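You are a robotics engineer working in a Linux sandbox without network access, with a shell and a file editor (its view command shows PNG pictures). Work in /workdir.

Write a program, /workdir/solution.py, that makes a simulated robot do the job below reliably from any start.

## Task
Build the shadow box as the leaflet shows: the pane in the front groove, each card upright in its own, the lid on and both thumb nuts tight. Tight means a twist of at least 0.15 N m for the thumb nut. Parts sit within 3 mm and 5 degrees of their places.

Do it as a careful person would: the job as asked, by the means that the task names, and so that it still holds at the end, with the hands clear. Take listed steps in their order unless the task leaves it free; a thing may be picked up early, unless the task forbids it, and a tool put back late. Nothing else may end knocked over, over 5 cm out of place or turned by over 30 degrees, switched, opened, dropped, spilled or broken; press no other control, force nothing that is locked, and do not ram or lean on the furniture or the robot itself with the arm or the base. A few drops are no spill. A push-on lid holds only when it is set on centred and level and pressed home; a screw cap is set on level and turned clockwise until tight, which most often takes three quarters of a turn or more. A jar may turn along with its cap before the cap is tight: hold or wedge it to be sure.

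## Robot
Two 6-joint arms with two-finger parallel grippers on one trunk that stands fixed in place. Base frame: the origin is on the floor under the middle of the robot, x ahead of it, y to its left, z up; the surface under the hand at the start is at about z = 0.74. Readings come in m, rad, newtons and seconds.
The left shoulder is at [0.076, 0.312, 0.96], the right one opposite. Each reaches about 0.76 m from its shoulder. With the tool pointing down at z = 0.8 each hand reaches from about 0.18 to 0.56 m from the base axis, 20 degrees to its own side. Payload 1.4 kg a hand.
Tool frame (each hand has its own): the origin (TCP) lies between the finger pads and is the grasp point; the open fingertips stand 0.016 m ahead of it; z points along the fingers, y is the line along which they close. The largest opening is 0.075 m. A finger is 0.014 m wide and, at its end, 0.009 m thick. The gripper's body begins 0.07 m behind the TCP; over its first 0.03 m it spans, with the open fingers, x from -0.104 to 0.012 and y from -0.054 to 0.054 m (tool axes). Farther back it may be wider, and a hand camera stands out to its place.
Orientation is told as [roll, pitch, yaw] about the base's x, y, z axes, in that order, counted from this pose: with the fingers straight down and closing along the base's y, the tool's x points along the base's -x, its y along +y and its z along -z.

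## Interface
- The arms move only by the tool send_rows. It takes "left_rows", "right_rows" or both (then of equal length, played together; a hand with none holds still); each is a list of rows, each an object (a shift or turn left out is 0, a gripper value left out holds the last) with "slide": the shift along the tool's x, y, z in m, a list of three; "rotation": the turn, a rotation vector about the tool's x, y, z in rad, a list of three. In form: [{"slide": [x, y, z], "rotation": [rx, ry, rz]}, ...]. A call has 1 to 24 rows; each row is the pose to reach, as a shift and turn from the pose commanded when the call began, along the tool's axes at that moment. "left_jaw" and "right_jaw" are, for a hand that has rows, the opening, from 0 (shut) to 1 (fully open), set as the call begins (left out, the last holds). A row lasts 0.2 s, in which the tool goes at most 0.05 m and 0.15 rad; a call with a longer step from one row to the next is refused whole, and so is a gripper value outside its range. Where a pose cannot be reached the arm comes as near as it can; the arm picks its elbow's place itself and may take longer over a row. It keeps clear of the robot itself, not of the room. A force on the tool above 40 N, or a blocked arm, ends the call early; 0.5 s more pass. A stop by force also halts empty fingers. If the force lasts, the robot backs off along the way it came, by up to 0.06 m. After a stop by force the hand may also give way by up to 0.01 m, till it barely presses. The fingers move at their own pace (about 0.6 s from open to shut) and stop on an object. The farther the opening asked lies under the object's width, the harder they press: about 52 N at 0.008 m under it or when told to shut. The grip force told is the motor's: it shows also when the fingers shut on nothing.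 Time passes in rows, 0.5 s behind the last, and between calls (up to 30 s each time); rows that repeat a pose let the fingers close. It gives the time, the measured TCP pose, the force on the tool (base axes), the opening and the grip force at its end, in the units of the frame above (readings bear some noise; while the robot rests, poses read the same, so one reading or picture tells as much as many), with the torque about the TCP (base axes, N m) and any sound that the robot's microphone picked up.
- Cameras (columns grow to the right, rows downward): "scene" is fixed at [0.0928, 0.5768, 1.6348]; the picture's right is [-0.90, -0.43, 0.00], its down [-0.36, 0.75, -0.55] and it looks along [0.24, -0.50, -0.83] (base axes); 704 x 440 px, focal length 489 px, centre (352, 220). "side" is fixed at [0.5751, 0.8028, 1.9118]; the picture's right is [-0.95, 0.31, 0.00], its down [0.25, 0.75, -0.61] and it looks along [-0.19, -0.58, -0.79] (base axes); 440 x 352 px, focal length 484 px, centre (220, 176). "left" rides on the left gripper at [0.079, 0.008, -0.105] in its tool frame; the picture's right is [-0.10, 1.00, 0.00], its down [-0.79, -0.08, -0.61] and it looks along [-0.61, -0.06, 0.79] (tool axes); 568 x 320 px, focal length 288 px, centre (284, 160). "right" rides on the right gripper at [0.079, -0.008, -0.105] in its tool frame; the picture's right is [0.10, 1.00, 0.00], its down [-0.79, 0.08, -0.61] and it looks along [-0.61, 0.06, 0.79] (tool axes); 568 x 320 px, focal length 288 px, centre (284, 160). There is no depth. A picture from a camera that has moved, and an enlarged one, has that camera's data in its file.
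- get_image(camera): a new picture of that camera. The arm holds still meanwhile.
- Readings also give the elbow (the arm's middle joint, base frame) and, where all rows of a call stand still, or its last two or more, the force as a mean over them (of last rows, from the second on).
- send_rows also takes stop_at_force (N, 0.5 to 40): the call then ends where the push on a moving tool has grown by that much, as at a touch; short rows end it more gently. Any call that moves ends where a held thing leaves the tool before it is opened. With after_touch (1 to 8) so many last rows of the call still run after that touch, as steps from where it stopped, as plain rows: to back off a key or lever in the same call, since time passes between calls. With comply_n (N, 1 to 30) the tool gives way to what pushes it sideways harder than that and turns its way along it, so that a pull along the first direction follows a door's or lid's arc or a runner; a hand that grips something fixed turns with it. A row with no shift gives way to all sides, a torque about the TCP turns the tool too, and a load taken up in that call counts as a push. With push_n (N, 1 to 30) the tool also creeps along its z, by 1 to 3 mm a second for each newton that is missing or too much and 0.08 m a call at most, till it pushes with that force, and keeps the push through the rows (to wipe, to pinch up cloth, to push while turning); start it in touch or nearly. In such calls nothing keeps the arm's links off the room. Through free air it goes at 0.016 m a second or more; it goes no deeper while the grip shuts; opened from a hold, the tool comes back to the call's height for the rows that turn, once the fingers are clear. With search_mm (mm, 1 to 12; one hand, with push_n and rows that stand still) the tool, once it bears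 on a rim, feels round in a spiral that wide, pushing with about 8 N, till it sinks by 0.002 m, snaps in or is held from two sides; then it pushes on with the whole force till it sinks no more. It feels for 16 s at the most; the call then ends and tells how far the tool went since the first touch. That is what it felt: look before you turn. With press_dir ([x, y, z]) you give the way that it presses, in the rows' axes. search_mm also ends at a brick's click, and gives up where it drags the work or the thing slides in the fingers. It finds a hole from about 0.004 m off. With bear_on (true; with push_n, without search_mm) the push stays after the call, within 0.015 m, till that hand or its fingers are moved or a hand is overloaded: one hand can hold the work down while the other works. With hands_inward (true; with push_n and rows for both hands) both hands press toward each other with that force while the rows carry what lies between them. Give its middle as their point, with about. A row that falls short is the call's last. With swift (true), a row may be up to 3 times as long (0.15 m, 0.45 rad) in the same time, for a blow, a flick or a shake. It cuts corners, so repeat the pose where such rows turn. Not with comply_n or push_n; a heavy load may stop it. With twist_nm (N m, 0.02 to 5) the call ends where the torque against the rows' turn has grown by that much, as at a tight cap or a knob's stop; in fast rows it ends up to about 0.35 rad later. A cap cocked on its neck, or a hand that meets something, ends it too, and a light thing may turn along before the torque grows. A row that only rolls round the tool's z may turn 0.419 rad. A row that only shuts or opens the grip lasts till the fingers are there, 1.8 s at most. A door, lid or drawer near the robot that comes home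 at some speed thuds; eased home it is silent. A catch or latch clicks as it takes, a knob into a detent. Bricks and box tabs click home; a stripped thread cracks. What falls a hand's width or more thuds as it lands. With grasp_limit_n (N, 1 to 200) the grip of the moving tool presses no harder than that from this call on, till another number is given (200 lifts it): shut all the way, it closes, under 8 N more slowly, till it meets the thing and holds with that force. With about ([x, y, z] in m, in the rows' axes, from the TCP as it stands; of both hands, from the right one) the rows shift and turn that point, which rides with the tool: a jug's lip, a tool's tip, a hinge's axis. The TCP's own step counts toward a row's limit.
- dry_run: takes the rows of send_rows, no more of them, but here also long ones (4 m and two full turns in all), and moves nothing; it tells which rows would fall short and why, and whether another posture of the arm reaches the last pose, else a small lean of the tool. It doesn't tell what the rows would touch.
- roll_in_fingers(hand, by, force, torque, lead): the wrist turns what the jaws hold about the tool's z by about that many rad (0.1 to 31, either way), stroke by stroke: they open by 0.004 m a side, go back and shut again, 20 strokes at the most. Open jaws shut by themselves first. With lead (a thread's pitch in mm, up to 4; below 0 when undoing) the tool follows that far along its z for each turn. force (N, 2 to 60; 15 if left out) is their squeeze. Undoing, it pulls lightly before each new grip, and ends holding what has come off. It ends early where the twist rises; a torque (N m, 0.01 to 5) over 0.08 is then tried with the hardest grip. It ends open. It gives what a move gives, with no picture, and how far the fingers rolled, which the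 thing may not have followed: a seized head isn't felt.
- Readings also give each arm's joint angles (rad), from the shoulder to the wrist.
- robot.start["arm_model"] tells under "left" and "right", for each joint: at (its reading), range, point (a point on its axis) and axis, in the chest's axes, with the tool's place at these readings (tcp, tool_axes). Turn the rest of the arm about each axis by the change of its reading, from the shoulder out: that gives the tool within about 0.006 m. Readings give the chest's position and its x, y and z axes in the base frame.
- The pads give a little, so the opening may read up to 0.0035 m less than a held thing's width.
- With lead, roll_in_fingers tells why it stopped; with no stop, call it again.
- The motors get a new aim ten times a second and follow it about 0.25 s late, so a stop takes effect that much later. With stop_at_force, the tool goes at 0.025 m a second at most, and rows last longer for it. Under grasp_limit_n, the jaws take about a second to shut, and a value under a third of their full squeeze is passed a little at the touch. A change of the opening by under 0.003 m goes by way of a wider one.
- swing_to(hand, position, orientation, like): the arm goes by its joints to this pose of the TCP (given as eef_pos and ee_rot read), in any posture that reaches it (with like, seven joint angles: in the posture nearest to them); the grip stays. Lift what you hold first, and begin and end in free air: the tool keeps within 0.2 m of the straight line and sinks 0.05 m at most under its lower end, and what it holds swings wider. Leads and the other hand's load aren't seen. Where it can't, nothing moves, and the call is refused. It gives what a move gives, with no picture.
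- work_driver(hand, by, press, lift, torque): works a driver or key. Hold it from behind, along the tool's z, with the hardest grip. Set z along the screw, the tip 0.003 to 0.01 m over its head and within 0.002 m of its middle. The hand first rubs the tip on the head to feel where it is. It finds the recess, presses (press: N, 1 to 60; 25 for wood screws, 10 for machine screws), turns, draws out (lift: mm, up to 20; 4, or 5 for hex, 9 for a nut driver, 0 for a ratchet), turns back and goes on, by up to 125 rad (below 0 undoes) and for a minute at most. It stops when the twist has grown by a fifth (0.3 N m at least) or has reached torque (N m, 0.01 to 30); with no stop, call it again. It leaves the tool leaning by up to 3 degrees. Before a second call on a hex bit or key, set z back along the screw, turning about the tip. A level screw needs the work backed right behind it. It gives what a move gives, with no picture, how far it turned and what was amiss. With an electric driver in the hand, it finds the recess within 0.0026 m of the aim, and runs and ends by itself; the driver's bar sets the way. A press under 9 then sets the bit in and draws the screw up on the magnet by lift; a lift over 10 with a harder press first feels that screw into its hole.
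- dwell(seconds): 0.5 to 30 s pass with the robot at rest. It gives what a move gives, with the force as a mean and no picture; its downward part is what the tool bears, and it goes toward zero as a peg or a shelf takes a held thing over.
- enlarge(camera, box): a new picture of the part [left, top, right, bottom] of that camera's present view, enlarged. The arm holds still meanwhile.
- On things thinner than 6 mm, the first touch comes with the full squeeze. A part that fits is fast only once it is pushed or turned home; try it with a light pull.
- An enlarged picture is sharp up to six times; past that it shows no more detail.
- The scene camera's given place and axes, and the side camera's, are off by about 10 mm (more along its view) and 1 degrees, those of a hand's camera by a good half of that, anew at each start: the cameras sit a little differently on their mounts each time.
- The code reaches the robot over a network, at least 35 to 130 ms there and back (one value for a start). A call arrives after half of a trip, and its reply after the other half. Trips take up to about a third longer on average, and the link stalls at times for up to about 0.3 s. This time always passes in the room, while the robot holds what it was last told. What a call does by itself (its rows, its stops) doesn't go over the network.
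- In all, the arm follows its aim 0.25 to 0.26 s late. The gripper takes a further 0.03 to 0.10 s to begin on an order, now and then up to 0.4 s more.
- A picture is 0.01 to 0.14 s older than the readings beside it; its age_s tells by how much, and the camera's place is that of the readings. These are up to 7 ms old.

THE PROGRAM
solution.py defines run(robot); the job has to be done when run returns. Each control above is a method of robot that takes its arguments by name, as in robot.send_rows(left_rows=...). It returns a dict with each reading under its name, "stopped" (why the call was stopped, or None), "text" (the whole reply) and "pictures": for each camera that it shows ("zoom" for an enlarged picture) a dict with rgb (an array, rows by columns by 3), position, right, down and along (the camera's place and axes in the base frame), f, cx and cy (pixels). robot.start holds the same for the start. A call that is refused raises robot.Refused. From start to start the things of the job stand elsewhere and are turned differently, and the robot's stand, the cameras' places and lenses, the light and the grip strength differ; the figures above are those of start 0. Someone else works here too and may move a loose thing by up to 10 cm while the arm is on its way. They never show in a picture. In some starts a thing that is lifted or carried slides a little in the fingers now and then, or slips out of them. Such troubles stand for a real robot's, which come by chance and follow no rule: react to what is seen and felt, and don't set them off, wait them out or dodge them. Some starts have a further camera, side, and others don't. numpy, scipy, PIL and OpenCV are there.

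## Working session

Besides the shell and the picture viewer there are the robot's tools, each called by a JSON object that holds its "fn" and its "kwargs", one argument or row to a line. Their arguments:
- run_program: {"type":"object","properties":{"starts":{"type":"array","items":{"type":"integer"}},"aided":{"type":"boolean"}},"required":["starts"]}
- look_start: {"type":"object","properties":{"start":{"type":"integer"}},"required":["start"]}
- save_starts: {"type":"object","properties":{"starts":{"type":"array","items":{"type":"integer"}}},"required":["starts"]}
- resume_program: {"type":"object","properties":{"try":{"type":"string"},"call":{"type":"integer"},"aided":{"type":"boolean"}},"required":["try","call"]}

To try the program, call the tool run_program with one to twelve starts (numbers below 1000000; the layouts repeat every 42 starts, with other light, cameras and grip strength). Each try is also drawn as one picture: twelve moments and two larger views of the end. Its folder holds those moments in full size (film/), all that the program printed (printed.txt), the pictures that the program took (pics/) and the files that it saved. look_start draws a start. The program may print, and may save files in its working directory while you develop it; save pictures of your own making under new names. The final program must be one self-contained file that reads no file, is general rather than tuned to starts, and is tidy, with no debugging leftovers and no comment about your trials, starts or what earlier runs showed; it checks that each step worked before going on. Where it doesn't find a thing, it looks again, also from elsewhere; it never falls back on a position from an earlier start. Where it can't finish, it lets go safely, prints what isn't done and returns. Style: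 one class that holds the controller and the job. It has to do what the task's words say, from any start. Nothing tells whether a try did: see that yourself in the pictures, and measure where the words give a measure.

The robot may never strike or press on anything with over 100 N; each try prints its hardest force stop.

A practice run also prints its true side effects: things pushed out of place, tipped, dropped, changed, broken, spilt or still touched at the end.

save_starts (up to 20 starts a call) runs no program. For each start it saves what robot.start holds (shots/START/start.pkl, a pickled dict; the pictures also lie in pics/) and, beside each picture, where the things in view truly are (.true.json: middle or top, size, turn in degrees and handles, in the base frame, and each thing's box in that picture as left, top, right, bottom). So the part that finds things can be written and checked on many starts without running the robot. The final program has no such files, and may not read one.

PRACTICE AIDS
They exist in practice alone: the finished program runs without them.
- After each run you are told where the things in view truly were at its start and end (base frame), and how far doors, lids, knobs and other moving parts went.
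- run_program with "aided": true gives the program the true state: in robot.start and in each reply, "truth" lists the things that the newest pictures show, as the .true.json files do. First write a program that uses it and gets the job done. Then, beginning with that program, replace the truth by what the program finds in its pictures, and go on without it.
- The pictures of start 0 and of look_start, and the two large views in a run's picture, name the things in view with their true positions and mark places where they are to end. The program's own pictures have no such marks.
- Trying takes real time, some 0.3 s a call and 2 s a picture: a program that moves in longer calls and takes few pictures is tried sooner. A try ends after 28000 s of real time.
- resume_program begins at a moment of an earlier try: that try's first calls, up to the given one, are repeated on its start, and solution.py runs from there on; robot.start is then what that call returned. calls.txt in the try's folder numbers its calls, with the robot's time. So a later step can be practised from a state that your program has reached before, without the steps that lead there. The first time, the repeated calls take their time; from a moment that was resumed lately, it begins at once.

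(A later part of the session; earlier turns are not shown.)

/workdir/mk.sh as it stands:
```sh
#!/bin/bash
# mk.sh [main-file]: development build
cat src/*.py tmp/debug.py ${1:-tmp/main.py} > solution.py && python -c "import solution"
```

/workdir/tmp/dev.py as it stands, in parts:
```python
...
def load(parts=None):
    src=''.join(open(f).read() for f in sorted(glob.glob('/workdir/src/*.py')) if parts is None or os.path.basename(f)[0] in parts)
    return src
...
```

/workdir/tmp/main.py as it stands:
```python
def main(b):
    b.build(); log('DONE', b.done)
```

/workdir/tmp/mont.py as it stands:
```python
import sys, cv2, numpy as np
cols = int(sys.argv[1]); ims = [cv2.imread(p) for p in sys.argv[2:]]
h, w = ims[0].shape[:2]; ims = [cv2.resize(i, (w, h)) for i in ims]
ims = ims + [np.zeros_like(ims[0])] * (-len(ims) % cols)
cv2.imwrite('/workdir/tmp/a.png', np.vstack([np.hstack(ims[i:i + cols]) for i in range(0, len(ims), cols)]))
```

{"fn": "run_program", "kwargs": {
  "starts": [32,33,34,35,36,37,38,39,40,41]
}}

```text
start 32: the program ran to its end; ended at 1138 s after 619 calls; force stops 0; side effects: none; picture: runs/056_start32/film.png
truly, at the start (base frame, m): box frame middle [0.381, -0.105, 0.808], turned 47.0 degrees; front pane middle [0.441, -0.302, 0.796], turned -112.0 degrees; snow card middle [0.468, 0.14, 0.796], turned -119.0 degrees; fir card middle [0.485, -0.321, 0.796], turned -112.0 degrees; village card middle [0.426, 0.164, 0.796], turned -119.0 degrees; hill card middle [0.53, -0.339, 0.796], turned -112.0 degrees; mountain card middle [0.51, 0.117, 0.796], turned -119.0 degrees; sky card middle [0.574, -0.357, 0.796], turned -112.0 degrees; backing card middle [0.551, 0.093, 0.796], turned -119.0 degrees;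 frame lid middle [0.295, 0.11, 0.753], turned -90.0 degrees; thumb nut middle [0.233, -0.188, 0.747], turned -64.0 degrees; thumb nut middle [0.271, -0.308, 0.747], turned 78.0 degrees; ribbon reel middle [0.335, 0.455, 0.749], turned -80.0 degrees; red mailer right inner wall middle [0.343, 0.585, 0.741], turned to -0.0 degrees (shut 90.0, open 0.0); red mailer right wall top middle [0.343, 0.615, 0.741], turned to -0.0 degrees (shut 90.0, open 0.0); card holder middle [0.507, -0.33, 0.754], turned -112.0 degrees
truly, at the end (base frame, m): box frame middle [0.382, -0.106, 0.808], turned 49.0 degrees; front pane middle [0.414, -0.133, 0.808], turned -131.0 degrees; snow card middle [0.405, -0.125, 0.808], turned -131.0 degrees; fir card middle [0.396, -0.118, 0.808], turned -131.0 degrees; village card middle [0.386, -0.11, 0.808], turned -131.0 degrees; hill card middle [0.378, -0.101, 0.808], turned -131.0 degrees; mountain card middle [0.369, -0.093, 0.808], turned -131.0 degrees; sky card middle [0.36, -0.085, 0.808], turned -132.0 degrees; backing card middle [0.351, -0.077, 0.808], turned -131.0 degrees; frame lid middle [0.382, -0.106, 0.872], turned 49.0 degrees; thumb nut middle [0.435, -0.046, 0.874], turned -61.0 degrees; thumb nut middle [0.329, -0.166, 0.874], turned 85.0 degrees; card holder middle [0.488, 0.13, 0.754], turned -116.0 degrees; ribbon reel middle [0.335, 0.455, 0.749], turned -80.0 degrees
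truly, parts that move: red mailer right inner wall turns from 90 (shut) to 0 (open) degrees: -0 at the start, -0 to -0 on the way, -0 at the end; red mailer right wall top turns from 90 (shut) to 0 (open) degrees: -0 at the start, -0 to -0 on the way, -0 at the end

start 33: the program ran to its end; ended at 1039 s after 570 calls; force stops 0; side effects: none; picture: runs/056_start33/film.png
truly, at the start (base frame, m): box frame middle [0.342, -0.078, 0.808], turned 9.0 degrees; front pane middle [0.324, -0.247, 0.796], turned -111.0 degrees; snow card middle [0.388, 0.121, 0.796], turned -85.0 degrees; fir card middle [0.369, -0.264, 0.796], turned -111.0 degrees; village card middle [0.341, 0.117, 0.796], turned -85.0 degrees; hill card middle [0.414, -0.282, 0.796], turned -111.0 degrees; mountain card middle [0.436, 0.126, 0.796], turned -85.0 degrees; sky card middle [0.458, -0.299, 0.796], turned -111.0 degrees; backing card middle [0.484, 0.13, 0.796], turned -85.0 degrees; frame lid middle [0.228, 0.152, 0.753], turned -92.0 degrees; thumb nut middle [0.216, -0.2, 0.747], turned -93.0 degrees; thumb nut middle [0.239, -0.266, 0.747], turned 73.0 degrees; ribbon reel middle [0.285, 0.505, 0.749], turned -80.0 degrees; card holder middle [0.391, -0.273, 0.754], turned -111.0 degrees; red mailer right inner wall middle [0.293, 0.635, 0.741], turned to -0.0 degrees (shut 90.0, open 0.0); red mailer right wall top middle [0.293, 0.665, 0.741], turned to -0.0 degrees (shut 90.0, open 0.0)
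truly, at the end (base frame, m): box frame middle [0.341, -0.078, 0.808], turned 9.0 degrees; front pane middle [0.348, -0.12, 0.808], turned -171.0 degrees; snow card middle [0.346, -0.108, 0.808], turned -171.0 degrees; fir card middle [0.344, -0.096, 0.808], turned -171.0 degrees; village card middle [0.342, -0.084, 0.808], turned -171.0 degrees; hill card middle [0.34, -0.072, 0.808], turned -171.0 degrees; mountain card middle [0.339, -0.06, 0.808], turned -171.0 degrees; sky card middle [0.337, -0.049, 0.808], turned -171.0 degrees; backing card middle [0.335, -0.036, 0.808], turned 9.0 degrees; frame lid middle [0.34, -0.078, 0.872], turned 9.0 degrees; thumb nut middle [0.262, -0.09, 0.874], turned 45.0 degrees; thumb nut middle [0.42, -0.065, 0.874], turned 70.0 degrees; card holder middle [0.408, 0.123, 0.754], turned -85.0 degrees; ribbon reel middle [0.285, 0.505, 0.749], turned -80.0 degrees
truly, parts that move: red mailer right inner wall turns from 90 (shut) to 0 (open) degrees: -0 at the start, -0 to -0 on the way, -0 at the end; red mailer right wall top turns from 90 (shut) to 0 (open) degrees: -0 at the start, -0 to -0 on the way, -0 at the end

start 34: the program ran to its end; ended at 1084 s after 595 calls; force stops 0; side effects: none; picture: runs/056_start34/film.png
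truly, at the start (base frame, m): box frame middle [0.439, -0.126, 0.808], turned 146.0 degrees; front pane middle [0.475, -0.42, 0.796], turned -57.0 degrees; snow card middle [0.53, 0.131, 0.796], turned -89.0 degrees; fir card middle [0.516, -0.394, 0.796], turned -57.0 degrees; village card middle [0.482, 0.131, 0.796], turned -89.0 degrees; hill card middle [0.556, -0.368, 0.796], turned -57.0 degrees; mountain card middle [0.578, 0.132, 0.796], turned -89.0 degrees; sky card middle [0.596, -0.341, 0.796], turned -57.0 degrees; backing card middle [0.626, 0.133, 0.796], turned -89.0 degrees; frame lid middle [0.376, 0.148, 0.753], turned -94.0 degrees; thumb nut middle [0.344, -0.287, 0.747], turned 113.0 degrees; thumb nut middle [0.402, -0.324, 0.747], turned 78.0 degrees; ribbon reel middle [0.435, 0.455, 0.749], turned -80.0 degrees; red mailer right inner wall middle [0.443, 0.585, 0.741], turned to -0.0 degrees (shut 90.0, open 0.0); red mailer right front ear middle [0.365, 0.655, 0.741], turned to -0.0 degrees (shut 90.0, open 0.0); red mailer right wall top middle [0.443, 0.615, 0.741], turned to -0.0 degrees (shut 90.0, open 0.0)
truly, at the end (base frame, m): box frame middle [0.368, -0.069, 0.808], turned 106.0 degrees; front pane middle [0.409, -0.057, 0.808], turned 106.0 degrees; snow card middle [0.397, -0.062, 0.808], turned -74.0 degrees; fir card middle [0.385, -0.063, 0.808], turned 106.0 degrees; village card middle [0.374, -0.068, 0.808], turned -74.0 degrees; hill card middle [0.363, -0.07, 0.808], turned 106.0 degrees; mountain card middle [0.351, -0.074, 0.808], turned -74.0 degrees; sky card middle [0.339, -0.076, 0.808], turned 106.0 degrees; backing card middle [0.327, -0.08, 0.808], turned -74.0 degrees; frame lid middle [0.369, -0.068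, 0.872], turned -74.0 degrees; thumb nut middle [0.346, 0.008, 0.874], turned 70.0 degrees; thumb nut middle [0.39, -0.146, 0.874], turned 13.0 degrees; card holder middle [0.541, 0.122, 0.754], turned -65.0 degrees
truly, parts that move: red mailer right inner wall turns from 90 (shut) to 0 (open) degrees: -0 at the start, -0 to -0 on the way, -0 at the end; red mailer right front ear turns from 90 (shut) to 0 (open) degrees: -0 at the start, -0 to -0 on the way, -0 at the end; red mailer right wall top turns from 90 (shut) to 0 (open) degrees: -0 at the start, -0 to -0 on the way, -0 at the end

start 35: the program ran to its end; ended at 1138 s after 608 calls; force stops 0; side effects: none; picture: runs/056_start35/film.png
truly, at the start (base frame, m): box frame middle [0.412, -0.053, 0.808], turned 13.0 degrees; front pane middle [0.422, -0.251, 0.796], turned -107.0 degrees; snow card middle [0.515, 0.129, 0.796], turned -110.0 degrees; fir card middle [0.467, -0.265, 0.796], turned -107.0 degrees; village card middle [0.47, 0.145, 0.796], turned -110.0 degrees; hill card middle [0.513, -0.279, 0.796], turned -107.0 degrees; mountain card middle [0.56, 0.113, 0.796], turned -110.0 degrees; sky card middle [0.559, -0.293, 0.796], turned -107.0 degrees; backing card middle [0.605, 0.096, 0.796], turned -110.0 degrees; frame lid middle [0.358, 0.184, 0.753], turned 91.0 degrees; thumb nut middle [0.291, -0.203, 0.747], turned 112.0 degrees; thumb nut middle [0.337, -0.264, 0.747], turned 158.0 degrees; ribbon reel middle [0.385, 0.555, 0.749], turned -80.0 degrees; red mailer right inner wall middle [0.393, 0.685, 0.741], turned to -0.0 degrees (shut 90.0, open 0.0); card holder middle [0.49, -0.272, 0.754], turned -107.0 degrees; red mailer right wall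 top middle [0.393, 0.715, 0.741], turned to -0.0 degrees (shut 90.0, open 0.0)
truly, at the end (base frame, m): box frame middle [0.335, -0.086, 0.808], turned 15.0 degrees; front pane middle [0.346, -0.127, 0.808], turned -165.0 degrees; snow card middle [0.342, -0.115, 0.808], turned -165.0 degrees; fir card middle [0.341, -0.104, 0.808], turned -166.0 degrees; village card middle [0.338, -0.092, 0.808], turned -165.0 degrees; hill card middle [0.334, -0.08, 0.808], turned -165.0 degrees; mountain card middle [0.331, -0.068, 0.808], turned -166.0 degrees; sky card middle [0.328, -0.057, 0.808], turned -165.0 degrees; backing card middle [0.324, -0.045, 0.808], turned -165.0 degrees; frame lid middle [0.336, -0.087, 0.872], turned 15.0 degrees; thumb nut middle [0.258, -0.106, 0.874], turned -143.0 degrees; thumb nut middle [0.413, -0.066, 0.874], turned 26.0 degrees; card holder middle [0.49, -0.271, 0.754], turned -107.0 degrees; card holder middle [0.533, 0.119, 0.754], turned -132.0 degrees
truly, parts that move: red mailer right inner wall turns from 90 (shut) to 0 (open) degrees: -0 at the start, -0 to -0 on the way, -0 at the end; red mailer right wall top turns from 90 (shut) to 0 (open) degrees: -0 at the start, -0 to -0 on the way, -0 at the end

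start 36: the program ran to its end; ended at 1294 s after 690 calls; force stops 2, the hardest at 40 N; side effects: none; picture: runs/056_start36/film.png
truly, at the start (base frame, m): box frame middle [0.424, -0.112, 0.808], turned 68.0 degrees; front pane middle [0.4, -0.382, 0.796], turned -82.0 degrees; snow card middle [0.481, 0.131, 0.796], turned -89.0 degrees; fir card middle [0.447, -0.375, 0.796], turned -82.0 degrees; village card middle [0.433, 0.13, 0.796], turned -89.0 degrees; hill card middle [0.495, -0.368, 0.796], turned -82.0 degrees; mountain card middle [0.529, 0.132, 0.796], turned -89.0 degrees; sky card middle [0.542, -0.361, 0.796], turned -82.0 degrees; backing card middle [0.577, 0.133, 0.796], turned -89.0 degrees; frame lid middle [0.29, 0.117, 0.753], turned -89.0 degrees; thumb nut middle [0.238, -0.233, 0.747], turned 97.0 degrees; thumb nut middle [0.336, -0.358, 0.747], turned -60.0 degrees; ribbon reel middle [0.335, 0.455, 0.749], turned -80.0 degrees; red mailer right inner wall middle [0.343, 0.585, 0.741], turned to -0.0 degrees (shut 90.0, open 0.0); card holder middle [0.471, -0.372, 0.754], turned -82.0 degrees; red mailer right wall top middle [0.343, 0.615, 0.741], turned to -0.0 degrees (shut 90.0, open 0.0)
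truly, at the end (base frame, m): box frame middle [0.35, -0.119, 0.808], turned 59.0 degrees; front pane middle [0.385, -0.142, 0.808], turned 59.0 degrees; snow card middle [0.376, -0.134, 0.808], turned -121.0 degrees; fir card middle [0.365, -0.128, 0.808], turned 59.0 degrees; village card middle [0.355, -0.122, 0.808], turned -120.0 degrees; hill card middle [0.345, -0.116, 0.808], turned 59.0 degrees; mountain card middle [0.334, -0.111, 0.808], turned -121.0 degrees; sky card middle [0.323, -0.105, 0.808], turned 59.0 degrees; backing card middle [0.314, -0.098, 0.808], turned -121.0 degrees; frame lid middle [0.351, -0.119, 0.872], turned -121.0 degrees; thumb nut middle [0.39, -0.051, 0.874], turned 112.0 degrees; thumb nut middle [0.309, -0.188, 0.874], turned -14.0 degrees; card holder middle [0.489, 0.143, 0.754], turned -87.0 degrees; ribbon reel middle [0.335, 0.455, 0.749], turned -80.0 degrees; red mailer right inner wall middle [0.343, 0.585, 0.741], turned to -0.0 degrees (shut 90.0, open 0.0)
truly, parts that move: red mailer right inner wall turns from 90 (shut) to 0 (open) degrees: -0 at the start, -0 to -0 on the way, -0 at the end; red mailer right wall top turns from 90 (shut) to 0 (open) degrees: -0 at the start, -0 to -0 on the way, -0 at the end

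start 37: the program ran to its end; ended at 1108 s after 579 calls; force stops 0; side effects: none; picture: runs/056_start37/film.png
truly, at the start (base frame, m): box frame middle [0.47, -0.02, 0.808], turned -14.0 degrees; front pane middle [0.501, -0.262, 0.796], turned -88.0 degrees; snow card middle [0.438, 0.189, 0.796], turned -89.0 degrees; fir card middle [0.549, -0.261, 0.796], turned -88.0 degrees; village card middle [0.39, 0.188, 0.796], turned -89.0 degrees; hill card middle [0.597, -0.259, 0.796], turned -88.0 degrees; mountain card middle [0.486, 0.19, 0.796], turned -89.0 degrees; sky card middle [0.645, -0.258, 0.796], turned -88.0 degrees; backing card middle [0.534, 0.191, 0.796], turned -89.0 degrees; frame lid middle [0.288, 0.174, 0.753], turned -98.0 degrees; thumb nut middle [0.346, -0.175, 0.747], turned 143.0 degrees; thumb nut middle [0.295, -0.255, 0.747], turned 70.0 degrees; ribbon reel middle [0.335, 0.505, 0.749], turned -80.0 degrees; red mailer right inner wall middle [0.343, 0.635, 0.741], turned to -0.0 degrees (shut 90.0, open 0.0); red mailer right wall top middle [0.343, 0.665, 0.741], turned to -0.0 degrees (shut 90.0, open 0.0); red mailer right front ear middle [0.265, 0.704, 0.741], turned to -0.0 degrees (shut 90.0, open 0.0)
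truly, at the end (base frame, m): box frame middle [0.379, -0.041, 0.808], turned -29.0 degrees; front pane middle [0.359, -0.078, 0.808], turned -29.0 degrees; snow card middle [0.365, -0.067, 0.808], turned -29.0 degrees; fir card middle [0.37, -0.057, 0.808], turned 151.0 degrees; village card middle [0.377, -0.046, 0.808], turned -29.0 degrees; hill card middle [0.381, -0.035, 0.808], turned 151.0 degrees; mountain card middle [0.388, -0.025, 0.808], turned -29.0 degrees; sky card middle [0.394, -0.015, 0.808], turned 151.0 degrees; backing card middle [0.4, -0.005, 0.808], turned -30.0 degrees; frame lid middle [0.378, -0.042, 0.872], turned -29.0 degrees; thumb nut middle [0.309, -0.002, 0.874], turned 168.0 degrees; thumb nut middle [0.448, -0.08, 0.874], turned 153.0 degrees; card holder middle [0.461, 0.189, 0.754], turned -89.0 degrees; ribbon reel middle [0.335, 0.505, 0.749], turned -80.0 degrees
truly, parts that move: red mailer right inner wall turns from 90 (shut) to 0 (open) degrees: -0 at the start, -0 to -0 on the way, -0 at the end; red mailer right wall top turns from 90 (shut) to 0 (open) degrees: -0 at the start, -0 to -0 on the way, -0 at the end; red mailer right front ear turns from 90 (shut) to 0 (open) degrees: -0 at the start, -0 to -0 on the way, -0 at the end

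start 38: the program ran to its end; ended at 1173 s after 644 calls; force stops 0; side effects: none; picture: runs/056_start38/film.png
truly, at the start (base frame, m): box frame middle [0.438, -0.003, 0.808], turned 142.0 degrees; front pane middle [0.311, -0.25, 0.796], turned -102.0 degrees; snow card middle [0.401, 0.187, 0.796], turned -93.0 degrees; fir card middle [0.358, -0.26, 0.796], turned -102.0 degrees; village card middle [0.353, 0.19, 0.796], turned -93.0 degrees; hill card middle [0.405, -0.27, 0.796], turned -102.0 degrees; mountain card middle [0.449, 0.185, 0.796], turned -93.0 degrees; sky card middle [0.452, -0.28, 0.796], turned -102.0 degrees; backing card middle [0.497, 0.182, 0.796], turned -93.0 degrees; frame lid middle [0.246, 0.217, 0.753], turned -89.0 degrees; thumb nut middle [0.202, -0.096, 0.747], turned 121.0 degrees; thumb nut middle [0.23, -0.225, 0.747], turned 103.0 degrees; card holder middle [0.425, 0.186, 0.754], turned -93.0 degrees; card holder middle [0.381, -0.265, 0.754], turned -102.0 degrees; shadow box leaflet middle [0.716, 0.096, 0.873], turned -92.0 degrees
truly, at the end (base frame, m): box frame middle [0.287, 0.015, 0.808], turned -179.0 degrees; front pane middle [0.287, 0.057, 0.808], turned -179.0 degrees; snow card middle [0.286, 0.045, 0.808], turned -179.0 degrees; fir card middle [0.287, 0.033, 0.808], turned -179.0 degrees; village card middle [0.287, 0.021, 0.808], turned -179.0 degrees; hill card middle [0.288, 0.009, 0.808], turned -179.0 degrees; mountain card middle [0.288, -0.002, 0.808], turned -179.0 degrees; sky card middle [0.289, -0.015, 0.808], turned -179.0 degrees; backing card middle [0.289, -0.027, 0.808], turned -179.0 degrees; frame lid middle [0.288, 0.016, 0.872], turned -179.0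 degrees; thumb nut middle [0.207, 0.014, 0.874], turned -104.0 degrees; thumb nut middle [0.367, 0.017, 0.874], turned -82.0 degrees; card holder middle [0.425, 0.186, 0.754], turned -93.0 degrees; ribbon reel middle [0.285, 0.555, 0.749], turned -80.0 degrees

start 39: the program ran to its end; ended at 1169 s after 614 calls; force stops 0; side effects: none; picture: runs/056_start39/film.png
truly, at the start (base frame, m): box frame middle [0.447, -0.143, 0.808], turned 143.0 degrees; front pane middle [0.48, -0.391, 0.796], turned -86.0 degrees; snow card middle [0.546, 0.098, 0.796], turned -78.0 degrees; fir card middle [0.528, -0.388, 0.796], turned -86.0 degrees; village card middle [0.499, 0.087, 0.796], turned -78.0 degrees; hill card middle [0.576, -0.385, 0.796], turned -86.0 degrees; mountain card middle [0.593, 0.108, 0.796], turned -78.0 degrees; sky card middle [0.624, -0.382, 0.796], turned -86.0 degrees; backing card middle [0.64, 0.118, 0.796], turned -78.0 degrees; frame lid middle [0.386, 0.077, 0.753], turned -96.0 degrees; thumb nut middle [0.428, -0.297, 0.747], turned 170.0 degrees; thumb nut middle [0.373, -0.43, 0.747], turned -130.0 degrees; ribbon reel middle [0.435, 0.405, 0.749], turned -80.0 degrees; red mailer right inner wall middle [0.443, 0.535, 0.741], turned to -0.0 degrees (shut 90.0, open 0.0); red mailer right front ear middle [0.365, 0.604, 0.741], turned to -0.0 degrees (shut 90.0, open 0.0); red mailer right wall top middle [0.443, 0.565, 0.741], turned to -0.0 degrees (shut 90.0, open 0.0)
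truly, at the end (base frame, m): box frame middle [0.357, -0.12, 0.808], turned 88.0 degrees; front pane middle [0.399, -0.12, 0.808], turned 89.0 degrees; snow card middle [0.387, -0.121, 0.808], turned -92.0 degrees; fir card middle [0.375, -0.121, 0.808], turned 89.0 degrees; village card middle [0.364, -0.121, 0.808], turned -92.0 degrees; hill card middle [0.351, -0.119, 0.808], turned 89.0 degrees; mountain card middle [0.34, -0.12, 0.808], turned -92.0 degrees; sky card middle [0.327, -0.118, 0.808], turned 88.0 degrees; backing card middle [0.315, -0.119, 0.808], turned -92.0 degrees; frame lid middle [0.356, -0.12, 0.872], turned -92.0 degrees; thumb nut middle [0.355, -0.2, 0.874], turned 75.0 degrees; thumb nut middle [0.359, -0.04, 0.874], turned -80.0 degrees; ribbon reel middle [0.435, 0.405, 0.749], turned -80.0 degrees; red mailer right inner wall middle [0.443, 0.535, 0.741], turned to -0.0 degrees (shut 90.0, open 0.0); card holder middle [0.559, 0.114, 0.754], turned -54.0 degrees; red mailer right front ear middle [0.365, 0.604, 0.741], turned to -0.0 degrees (shut 90.0, open 0.0)
truly, parts that move: red mailer right inner wall turns from 90 (shut) to 0 (open) degrees: -0 at the start, -0 to -0 on the way, -0 at the end; red mailer right front ear turns from 90 (shut) to 0 (open) degrees: -0 at the start, -0 to -0 on the way, -0 at the end; red mailer right wall top turns from 90 (shut) to 0 (open) degrees: -0 at the start, -0 to -0 on the way, -0 at the end

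start 40: the program ran to its end; ended at 1209 s after 637 calls; force stops 0; side effects: none; picture: runs/056_start40/film.png
truly, at the start (base frame, m): box frame middle [0.447, -0.035, 0.808], turned -165.0 degrees; front pane middle [0.411, -0.231, 0.796], turned -90.0 degrees; snow card middle [0.43, 0.234, 0.796], turned -91.0 degrees; fir card middle [0.459, -0.231, 0.796], turned -90.0 degrees; village card middle [0.382, 0.235, 0.796], turned -91.0 degrees; hill card middle [0.507, -0.232, 0.796], turned -90.0 degrees; mountain card middle [0.478, 0.233, 0.796], turned -91.0 degrees; sky card middle [0.555, -0.232, 0.796], turned -90.0 degrees; backing card middle [0.526, 0.232, 0.796], turned -91.0 degrees; frame lid middle [0.256, 0.221, 0.753], turned -71.0 degrees; thumb nut middle [0.305, -0.155, 0.747], turned -22.0 degrees; card holder middle [0.454, 0.234, 0.754], turned -91.0 degrees; card holder middle [0.483, -0.232, 0.754], turned -90.0 degrees
truly, at the end (base frame, m): box frame middle [0.361, 0.041, 0.808], turned -180.0 degrees; front pane middle [0.36, 0.083, 0.808], turned 0.0 degrees; snow card middle [0.361, 0.071, 0.808], turned -180.0 degrees; fir card middle [0.361, 0.059, 0.808], turned -180.0 degrees; village card middle [0.361, 0.047, 0.808], turned -180.0 degrees; hill card middle [0.361, 0.035, 0.808], turned -180.0 degrees; mountain card middle [0.361, 0.023, 0.808], turned -180.0 degrees; sky card middle [0.361, 0.011, 0.808], turned -180.0 degrees; backing card middle [0.36, 0.0, 0.808], turned -180.0 degrees; frame lid middle [0.362, 0.041, 0.872], turned -180.0 degrees; thumb nut middle [0.281, 0.041, 0.874], turned 65.0 degrees; thumb nut middle [0.441, 0.041, 0.874], turned -30.0 degrees; card holder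 middle [0.48, -0.231, 0.754], turned -90.0 degrees; card holder middle [0.453, 0.234, 0.754], turned -91.0 degrees

start 41: the program ran to its end; ended at 1198 s after 715 calls; force stops 0; side effects: none; picture: runs/056_start41/film.png
truly, at the start (base frame, m): box frame middle [0.52, -0.114, 0.808], turned -143.0 degrees; front pane middle [0.458, -0.346, 0.796], turned -102.0 degrees; snow card middle [0.491, 0.092, 0.796], turned -90.0 degrees; fir card middle [0.504, -0.356, 0.796], turned -102.0 degrees; village card middle [0.443, 0.092, 0.796], turned -90.0 degrees; hill card middle [0.551, -0.366, 0.796], turned -102.0 degrees; mountain card middle [0.539, 0.091, 0.796], turned -90.0 degrees; sky card middle [0.598, -0.377, 0.796], turned -102.0 degrees; backing card middle [0.587, 0.091, 0.796], turned -90.0 degrees; frame lid middle [0.342, 0.017, 0.753], turned -91.0 degrees; thumb nut middle [0.406, -0.258, 0.747], turned 84.0 degrees; thumb nut middle [0.311, -0.27, 0.747], turned 125.0 degrees; ribbon reel middle [0.385, 0.455, 0.749], turned -80.0 degrees; red mailer right inner wall middle [0.393, 0.585, 0.741], turned to -0.0 degrees (shut 90.0, open 0.0); red mailer right wall top middle [0.393, 0.615, 0.741], turned to -0.0 degrees (shut 90.0, open 0.0); red mailer right front ear middle [0.315, 0.655, 0.741], turned to -0.0 degrees (shut 90.0, open 0.0)
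truly, at the end (base frame, m): box frame middle [0.474, -0.166, 0.808], turned -46.0 degrees; front pane middle [0.444, -0.195, 0.808], turned 134.0 degrees; snow card middle [0.452, -0.186, 0.808], turned -46.0 degrees; fir card middle [0.461, -0.178, 0.808], turned 134.0 degrees; village card middle [0.47, -0.17, 0.808], turned -46.0 degrees; hill card middle [0.479, -0.162, 0.808], turned 134.0 degrees; mountain card middle [0.487, -0.153, 0.808], turned -46.0 degrees; sky card middle [0.496, -0.145, 0.808], turned 134.0 degrees; backing card middle [0.505, -0.137, 0.808], turned -46.0 degrees; frame lid middle [0.474, -0.166, 0.872], turned -46.0 degrees; thumb nut middle [0.419, -0.108, 0.874], turned 68.0 degrees; thumb nut middle [0.529, -0.223, 0.874], turned 29.0 degrees; card holder middle [0.507, 0.131, 0.754], turned -65.0 degrees
truly, parts that move: red mailer right inner wall turns from 90 (shut) to 0 (open) degrees: -0 at the start, -0 to -0 on the way, -0 at the end; red mailer right wall top turns from 90 (shut) to 0 (open) degrees: -0 at the start, -0 to -0 on the way, -0 at the end; red mailer right front ear turns from 90 (shut) to 0 (open) degrees: -0 at the start, -0 to -0 on the way, -0 at the end
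```

```bash
cd /workdir; cp solution.py tmp/final_056.py; for s in 32 33 34 35 36 37 38 39 40 41; do echo "$s printed: $(wc -c < runs/056_start$s/printed.txt) tighten calls: $(grep -c '0.42' runs/056_start$s/calls.txt) search: $(grep -c search_mm runs/056_start$s/calls.txt)"; done; head -n 3 runs/056_start36/calls.txt | cut -c1-300; grep -n -i -E "stop|force" runs/056_start36/calls.txt | grep -v stop_at_force | cut -c1-260 | head; grep -n "twist" runs/056_start36/calls.txt | tail -n 3 | cut -c1-300
```

```text
32 printed: 0 tighten calls: 1 search: 0
33 printed: 0 tighten calls: 0 search: 0
34 printed: 0 tighten calls: 1 search: 0
35 printed: 0 tighten calls: 1 search: 0
36 printed: 0 tighten calls: 1 search: 0
37 printed: 0 tighten calls: 1 search: 0
38 printed: 0 tighten calls: 1 search: 0
39 printed: 0 tighten calls: 0 search: 0
40 printed: 0 tighten calls: 1 search: 0
41 printed: 0 tighten calls: 2 search: 0
1 2.3 s send_rows
2 3.2 s send_rows
3 3.2 s get_image
```

View /workdir/runs/056_start36/film.png

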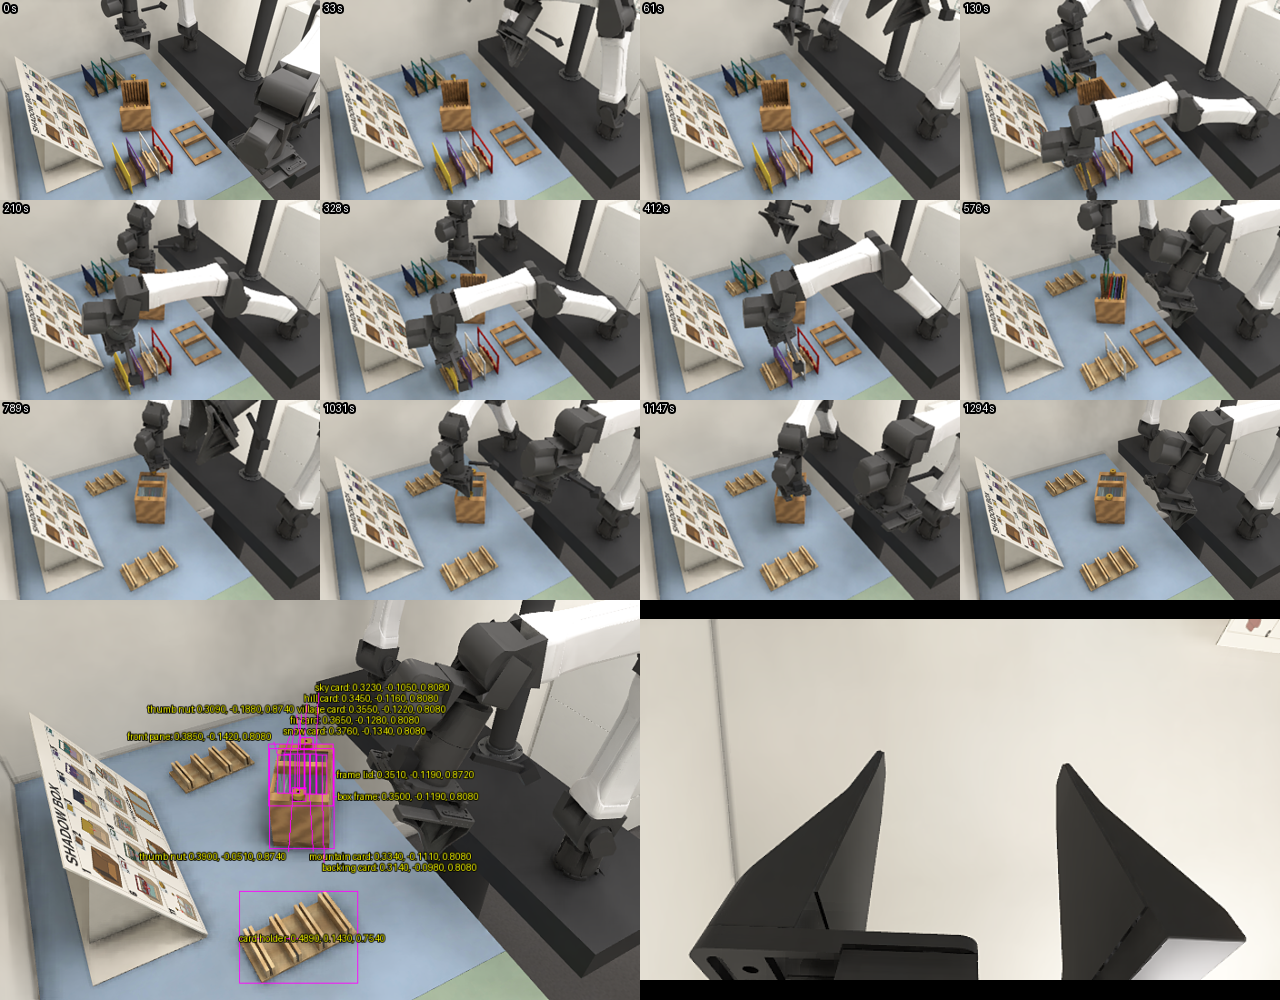

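```bash
cd /workdir && ./mk.sh
```

```text
(no output)
```

{"fn": "run_program", "kwargs": {
  "starts": [36],
  "aided": true
}}

```text
start 36: the program ran to its end; ended at 1097 s after 567 calls; force stops 0; side effects: none; picture: runs/057_start36/film.png
truly, at the start (base frame, m): box frame middle [0.424, -0.112, 0.808], turned 68.0 degrees; front pane middle [0.4, -0.382, 0.796], turned -82.0 degrees; snow card middle [0.481, 0.131, 0.796], turned -89.0 degrees; fir card middle [0.447, -0.375, 0.796], turned -82.0 degrees; village card middle [0.433, 0.13, 0.796], turned -89.0 degrees; hill card middle [0.495, -0.368, 0.796], turned -82.0 degrees; mountain card middle [0.529, 0.132, 0.796], turned -89.0 degrees; sky card middle [0.542, -0.361, 0.796], turned -82.0 degrees; backing card middle [0.577, 0.133, 0.796], turned -89.0 degrees; frame lid middle [0.29, 0.117, 0.753], turned -89.0 degrees; thumb nut middle [0.238, -0.233, 0.747], turned 97.0 degrees; thumb nut middle [0.336, -0.358, 0.747], turned -60.0 degrees; ribbon reel middle [0.335, 0.455, 0.749], turned -80.0 degrees; red mailer right inner wall middle [0.343, 0.585, 0.741], turned to -0.0 degrees (shut 90.0, open 0.0); card holder middle [0.471, -0.372, 0.754], turned -82.0 degrees; red mailer right wall top middle [0.343, 0.615, 0.741], turned to -0.0 degrees (shut 90.0, open 0.0)
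truly, at the end (base frame, m): box frame middle [0.294, -0.097, 0.808], turned 73.0 degrees; front pane middle [0.334, -0.109, 0.808], turned 73.0 degrees; snow card middle [0.322, -0.107, 0.808], turned -107.0 degrees; fir card middle [0.311, -0.102, 0.808], turned 73.0 degrees; village card middle [0.299, -0.1, 0.808], turned -107.0 degrees; hill card middle [0.289, -0.095, 0.808], turned 73.0 degrees; mountain card middle [0.277, -0.092, 0.808], turned -107.0 degrees; sky card middle [0.265, -0.089, 0.808], turned 73.0 degrees; backing card middle [0.253, -0.086, 0.808], turned -107.0 degrees; frame lid middle [0.294, -0.098, 0.872], turned -107.0 degrees; thumb nut middle [0.271, -0.174, 0.874], turned 63.0 degrees; thumb nut middle [0.317, -0.021, 0.874], turned 6.0 degrees; ribbon reel middle [0.335, 0.455, 0.749], turned -80.0 degrees; card holder middle [0.505, 0.132, 0.754], turned -89.0 degrees; red mailer right inner wall middle [0.343, 0.585, 0.741], turned to -0.0 degrees (shut 90.0, open 0.0)
truly, parts that move: red mailer right inner wall turns from 90 (shut) to 0 (open) degrees: -0 at the start, -0 to -0 on the way, -0 at the end; red mailer right wall top turns from 90 (shut) to 0 (open) degrees: -0 at the start, -0 to -0 on the way, -0 at the end
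```

```bash
cd /workdir && python - <<'E'
import glob, json, os
calls = [l.split() for l in open('runs/056_start36/calls.txt')]
shots = [c for c in calls if c[3] in ('get_image', 'enlarge')]
pics = [p for p in sorted(glob.glob('runs/056_start36/pics/*.png')) if not os.path.basename(p).startswith('000_')]
print(len(shots), len(pics))
prev = 0
for c, p in zip(shots, pics):
    if 90 < float(c[1]) < 400:
        d = json.load(open(p[:-4] + '.json')); print(c[0], c[1], os.path.basename(p), [round(x, 2) for x in d['position']], 'rows', int(c[0]) - prev - 1)
    prev = int(c[0])
E
```

```text
187 187
46 97.5 057_right.png [0.31, -0.17, 1.01] rows 1
59 114.9 073_right.png [0.33, -0.19, 1.02] rows 12
61 119.5 075_left.png [0.57, 0.26, 0.96] rows 1
63 122.5 078_left.png [0.6, 0.27, 0.94] rows 1
71 134.7 087_left.png [0.5, 0.21, 1.02] rows 7
74 142.5 091_left.png [0.51, 0.23, 1.04] rows 2
76 147.8 093_left.png [0.61, 0.28, 0.96] rows 1
79 157.2 097_left.png [0.52, 0.22, 0.99] rows 2
82 163.3 100_left.png [0.15, 0.2, 1.03] rows 2
85 166.3 104_right.png [0.14, -0.22, 1.11] rows 2
93 199.1 114_right.png [0.33, -0.2, 1.01] rows 7
107 218.2 129_right.png [0.23, -0.14, 1.02] rows 13
110 225.6 133_left.png [0.56, 0.1, 1.03] rows 2
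116 238.5 140_left.png [0.47, 0.22, 1.03] rows 5
123 264.6 148_left.png [0.53, 0.23, 0.99] rows 6
131 296.2 157_left.png [0.52, 0.08, 1.03] rows 7
147 314.1 174_left.png [0.49, 0.1, 1.03] rows 15
150 322.2 177_left.png [0.56, 0.28, 0.98] rows 2
160 342.1 188_zoom.png [0.01, -0.15, 1.1] rows 9
161 342.3 189_left.png [0.38, 0.01, 1.07] rows 0
167 348.1 196_zoom.png [0.01, -0.15, 1.1] rows 5
168 348.2 197_left.png [0.38, 0.01, 1.04] rows 0
170 350.3 199_zoom.png [0.01, -0.15, 1.1] rows 1
171 350.4 200_left.png [0.38, 0.01, 1.02] rows 0
173 353.2 202_zoom.png [0.01, -0.15, 1.1] rows 1
174 353.3 203_left.png [0.38, 0.01, 0.99] rows 0
178 359.1 207_zoom.png [0.01, -0.15, 1.1] rows 3
179 359.2 208_left.png [0.38, 0.01, 1.01] rows 0
182 368.5 212_right.png [0.51, -0.26, 0.99] rows 2
192 387.7 222_zoom.png [0.18, 0.19, 1.11] rows 9
193 387.8 223_right.png [0.29, -0.19, 1.08] rows 0
199 393.5 230_zoom.png [0.18, 0.19, 1.11] rows 5
200 393.6 231_right.png [0.28, -0.19, 1.06] rows 0
202 396.0 233_zoom.png [0.18, 0.19, 1.11] rows 1
203 396.2 234_right.png [0.28, -0.19, 1.04] rows 0
205 399.2 236_zoom.png [0.18, 0.19, 1.11] rows 1
206 399.3 237_right.png [0.28, -0.19, 1.01] rows 0
```

```bash
cd /workdir && P=runs/056_start36/pics; python tmp/mont.py 3 $P/075_left.png $P/078_left.png $P/087_left.png $P/091_left.png $P/093_left.png $P/097_left.png $P/133_left.png $P/140_left.png $P/148_left.png $P/157_left.png $P/174_left.png $P/177_left.png; sed -n 60,92p runs/056_start36/calls.txt | awk '{printf "%s %s %s; ", $1,$2,substr($4,1,4)}'; echo;  sed -n 108,150p runs/056_start36/calls.txt | awk '{printf "%s %s %s; ", $1,$2,substr($4,1,4)}'
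```

```text
60 119.4 send; 61 119.5 get_; 62 122.3 send; 63 122.5 get_; 64 124.4 send; 65 125.3 send; 66 126.8 send; 67 128.2 send; 68 129.6 send; 69 131.2 send; 70 134.6 send; 71 134.7 get_; 72 141.6 send; 73 142.4 send; 74 142.5 get_; 75 147.8 send; 76 147.8 get_; 77 156.3 send; 78 157.1 send; 79 157.2 get_; 80 162.4 send; 81 163.2 send; 82 163.3 get_; 83 165.4 send; 84 166.2 send; 85 166.3 get_; 86 174.7 send; 87 177.0 send; 88 178.1 send; 89 179.1 send; 90 180.0 send; 91 181.4 send; 92 199.0 send; 
108 224.3 send; 109 225.4 send; 110 225.6 get_; 111 228.8 send; 112 229.6 send; 113 230.8 send; 114 237.4 send; 115 238.4 send; 116 238.5 get_; 117 241.3 send; 118 242.8 send; 119 244.1 send; 120 245.3 send; 121 247.0 send; 122 264.5 send; 123 264.6 get_; 124 266.8 send; 125 267.6 send; 126 268.4 send; 127 269.3 send; 128 270.5 send; 129 294.8 send; 130 296.1 send; 131 296.2 get_; 132 298.7 send; 133 299.5 send; 134 300.4 send; 135 301.3 send; 136 302.9 send; 137 303.8 send; 138 304.6 send; 139 306.0 send; 140 306.8 send; 141 308.2 send; 142 309.1 send; 143 309.9 send; 144 310.7 send; 145 312.5 send; 146 313.9 send; 147 314.1 get_; 148 321.1 send; 149 322.1 send; 150 322.2 get_; 
```

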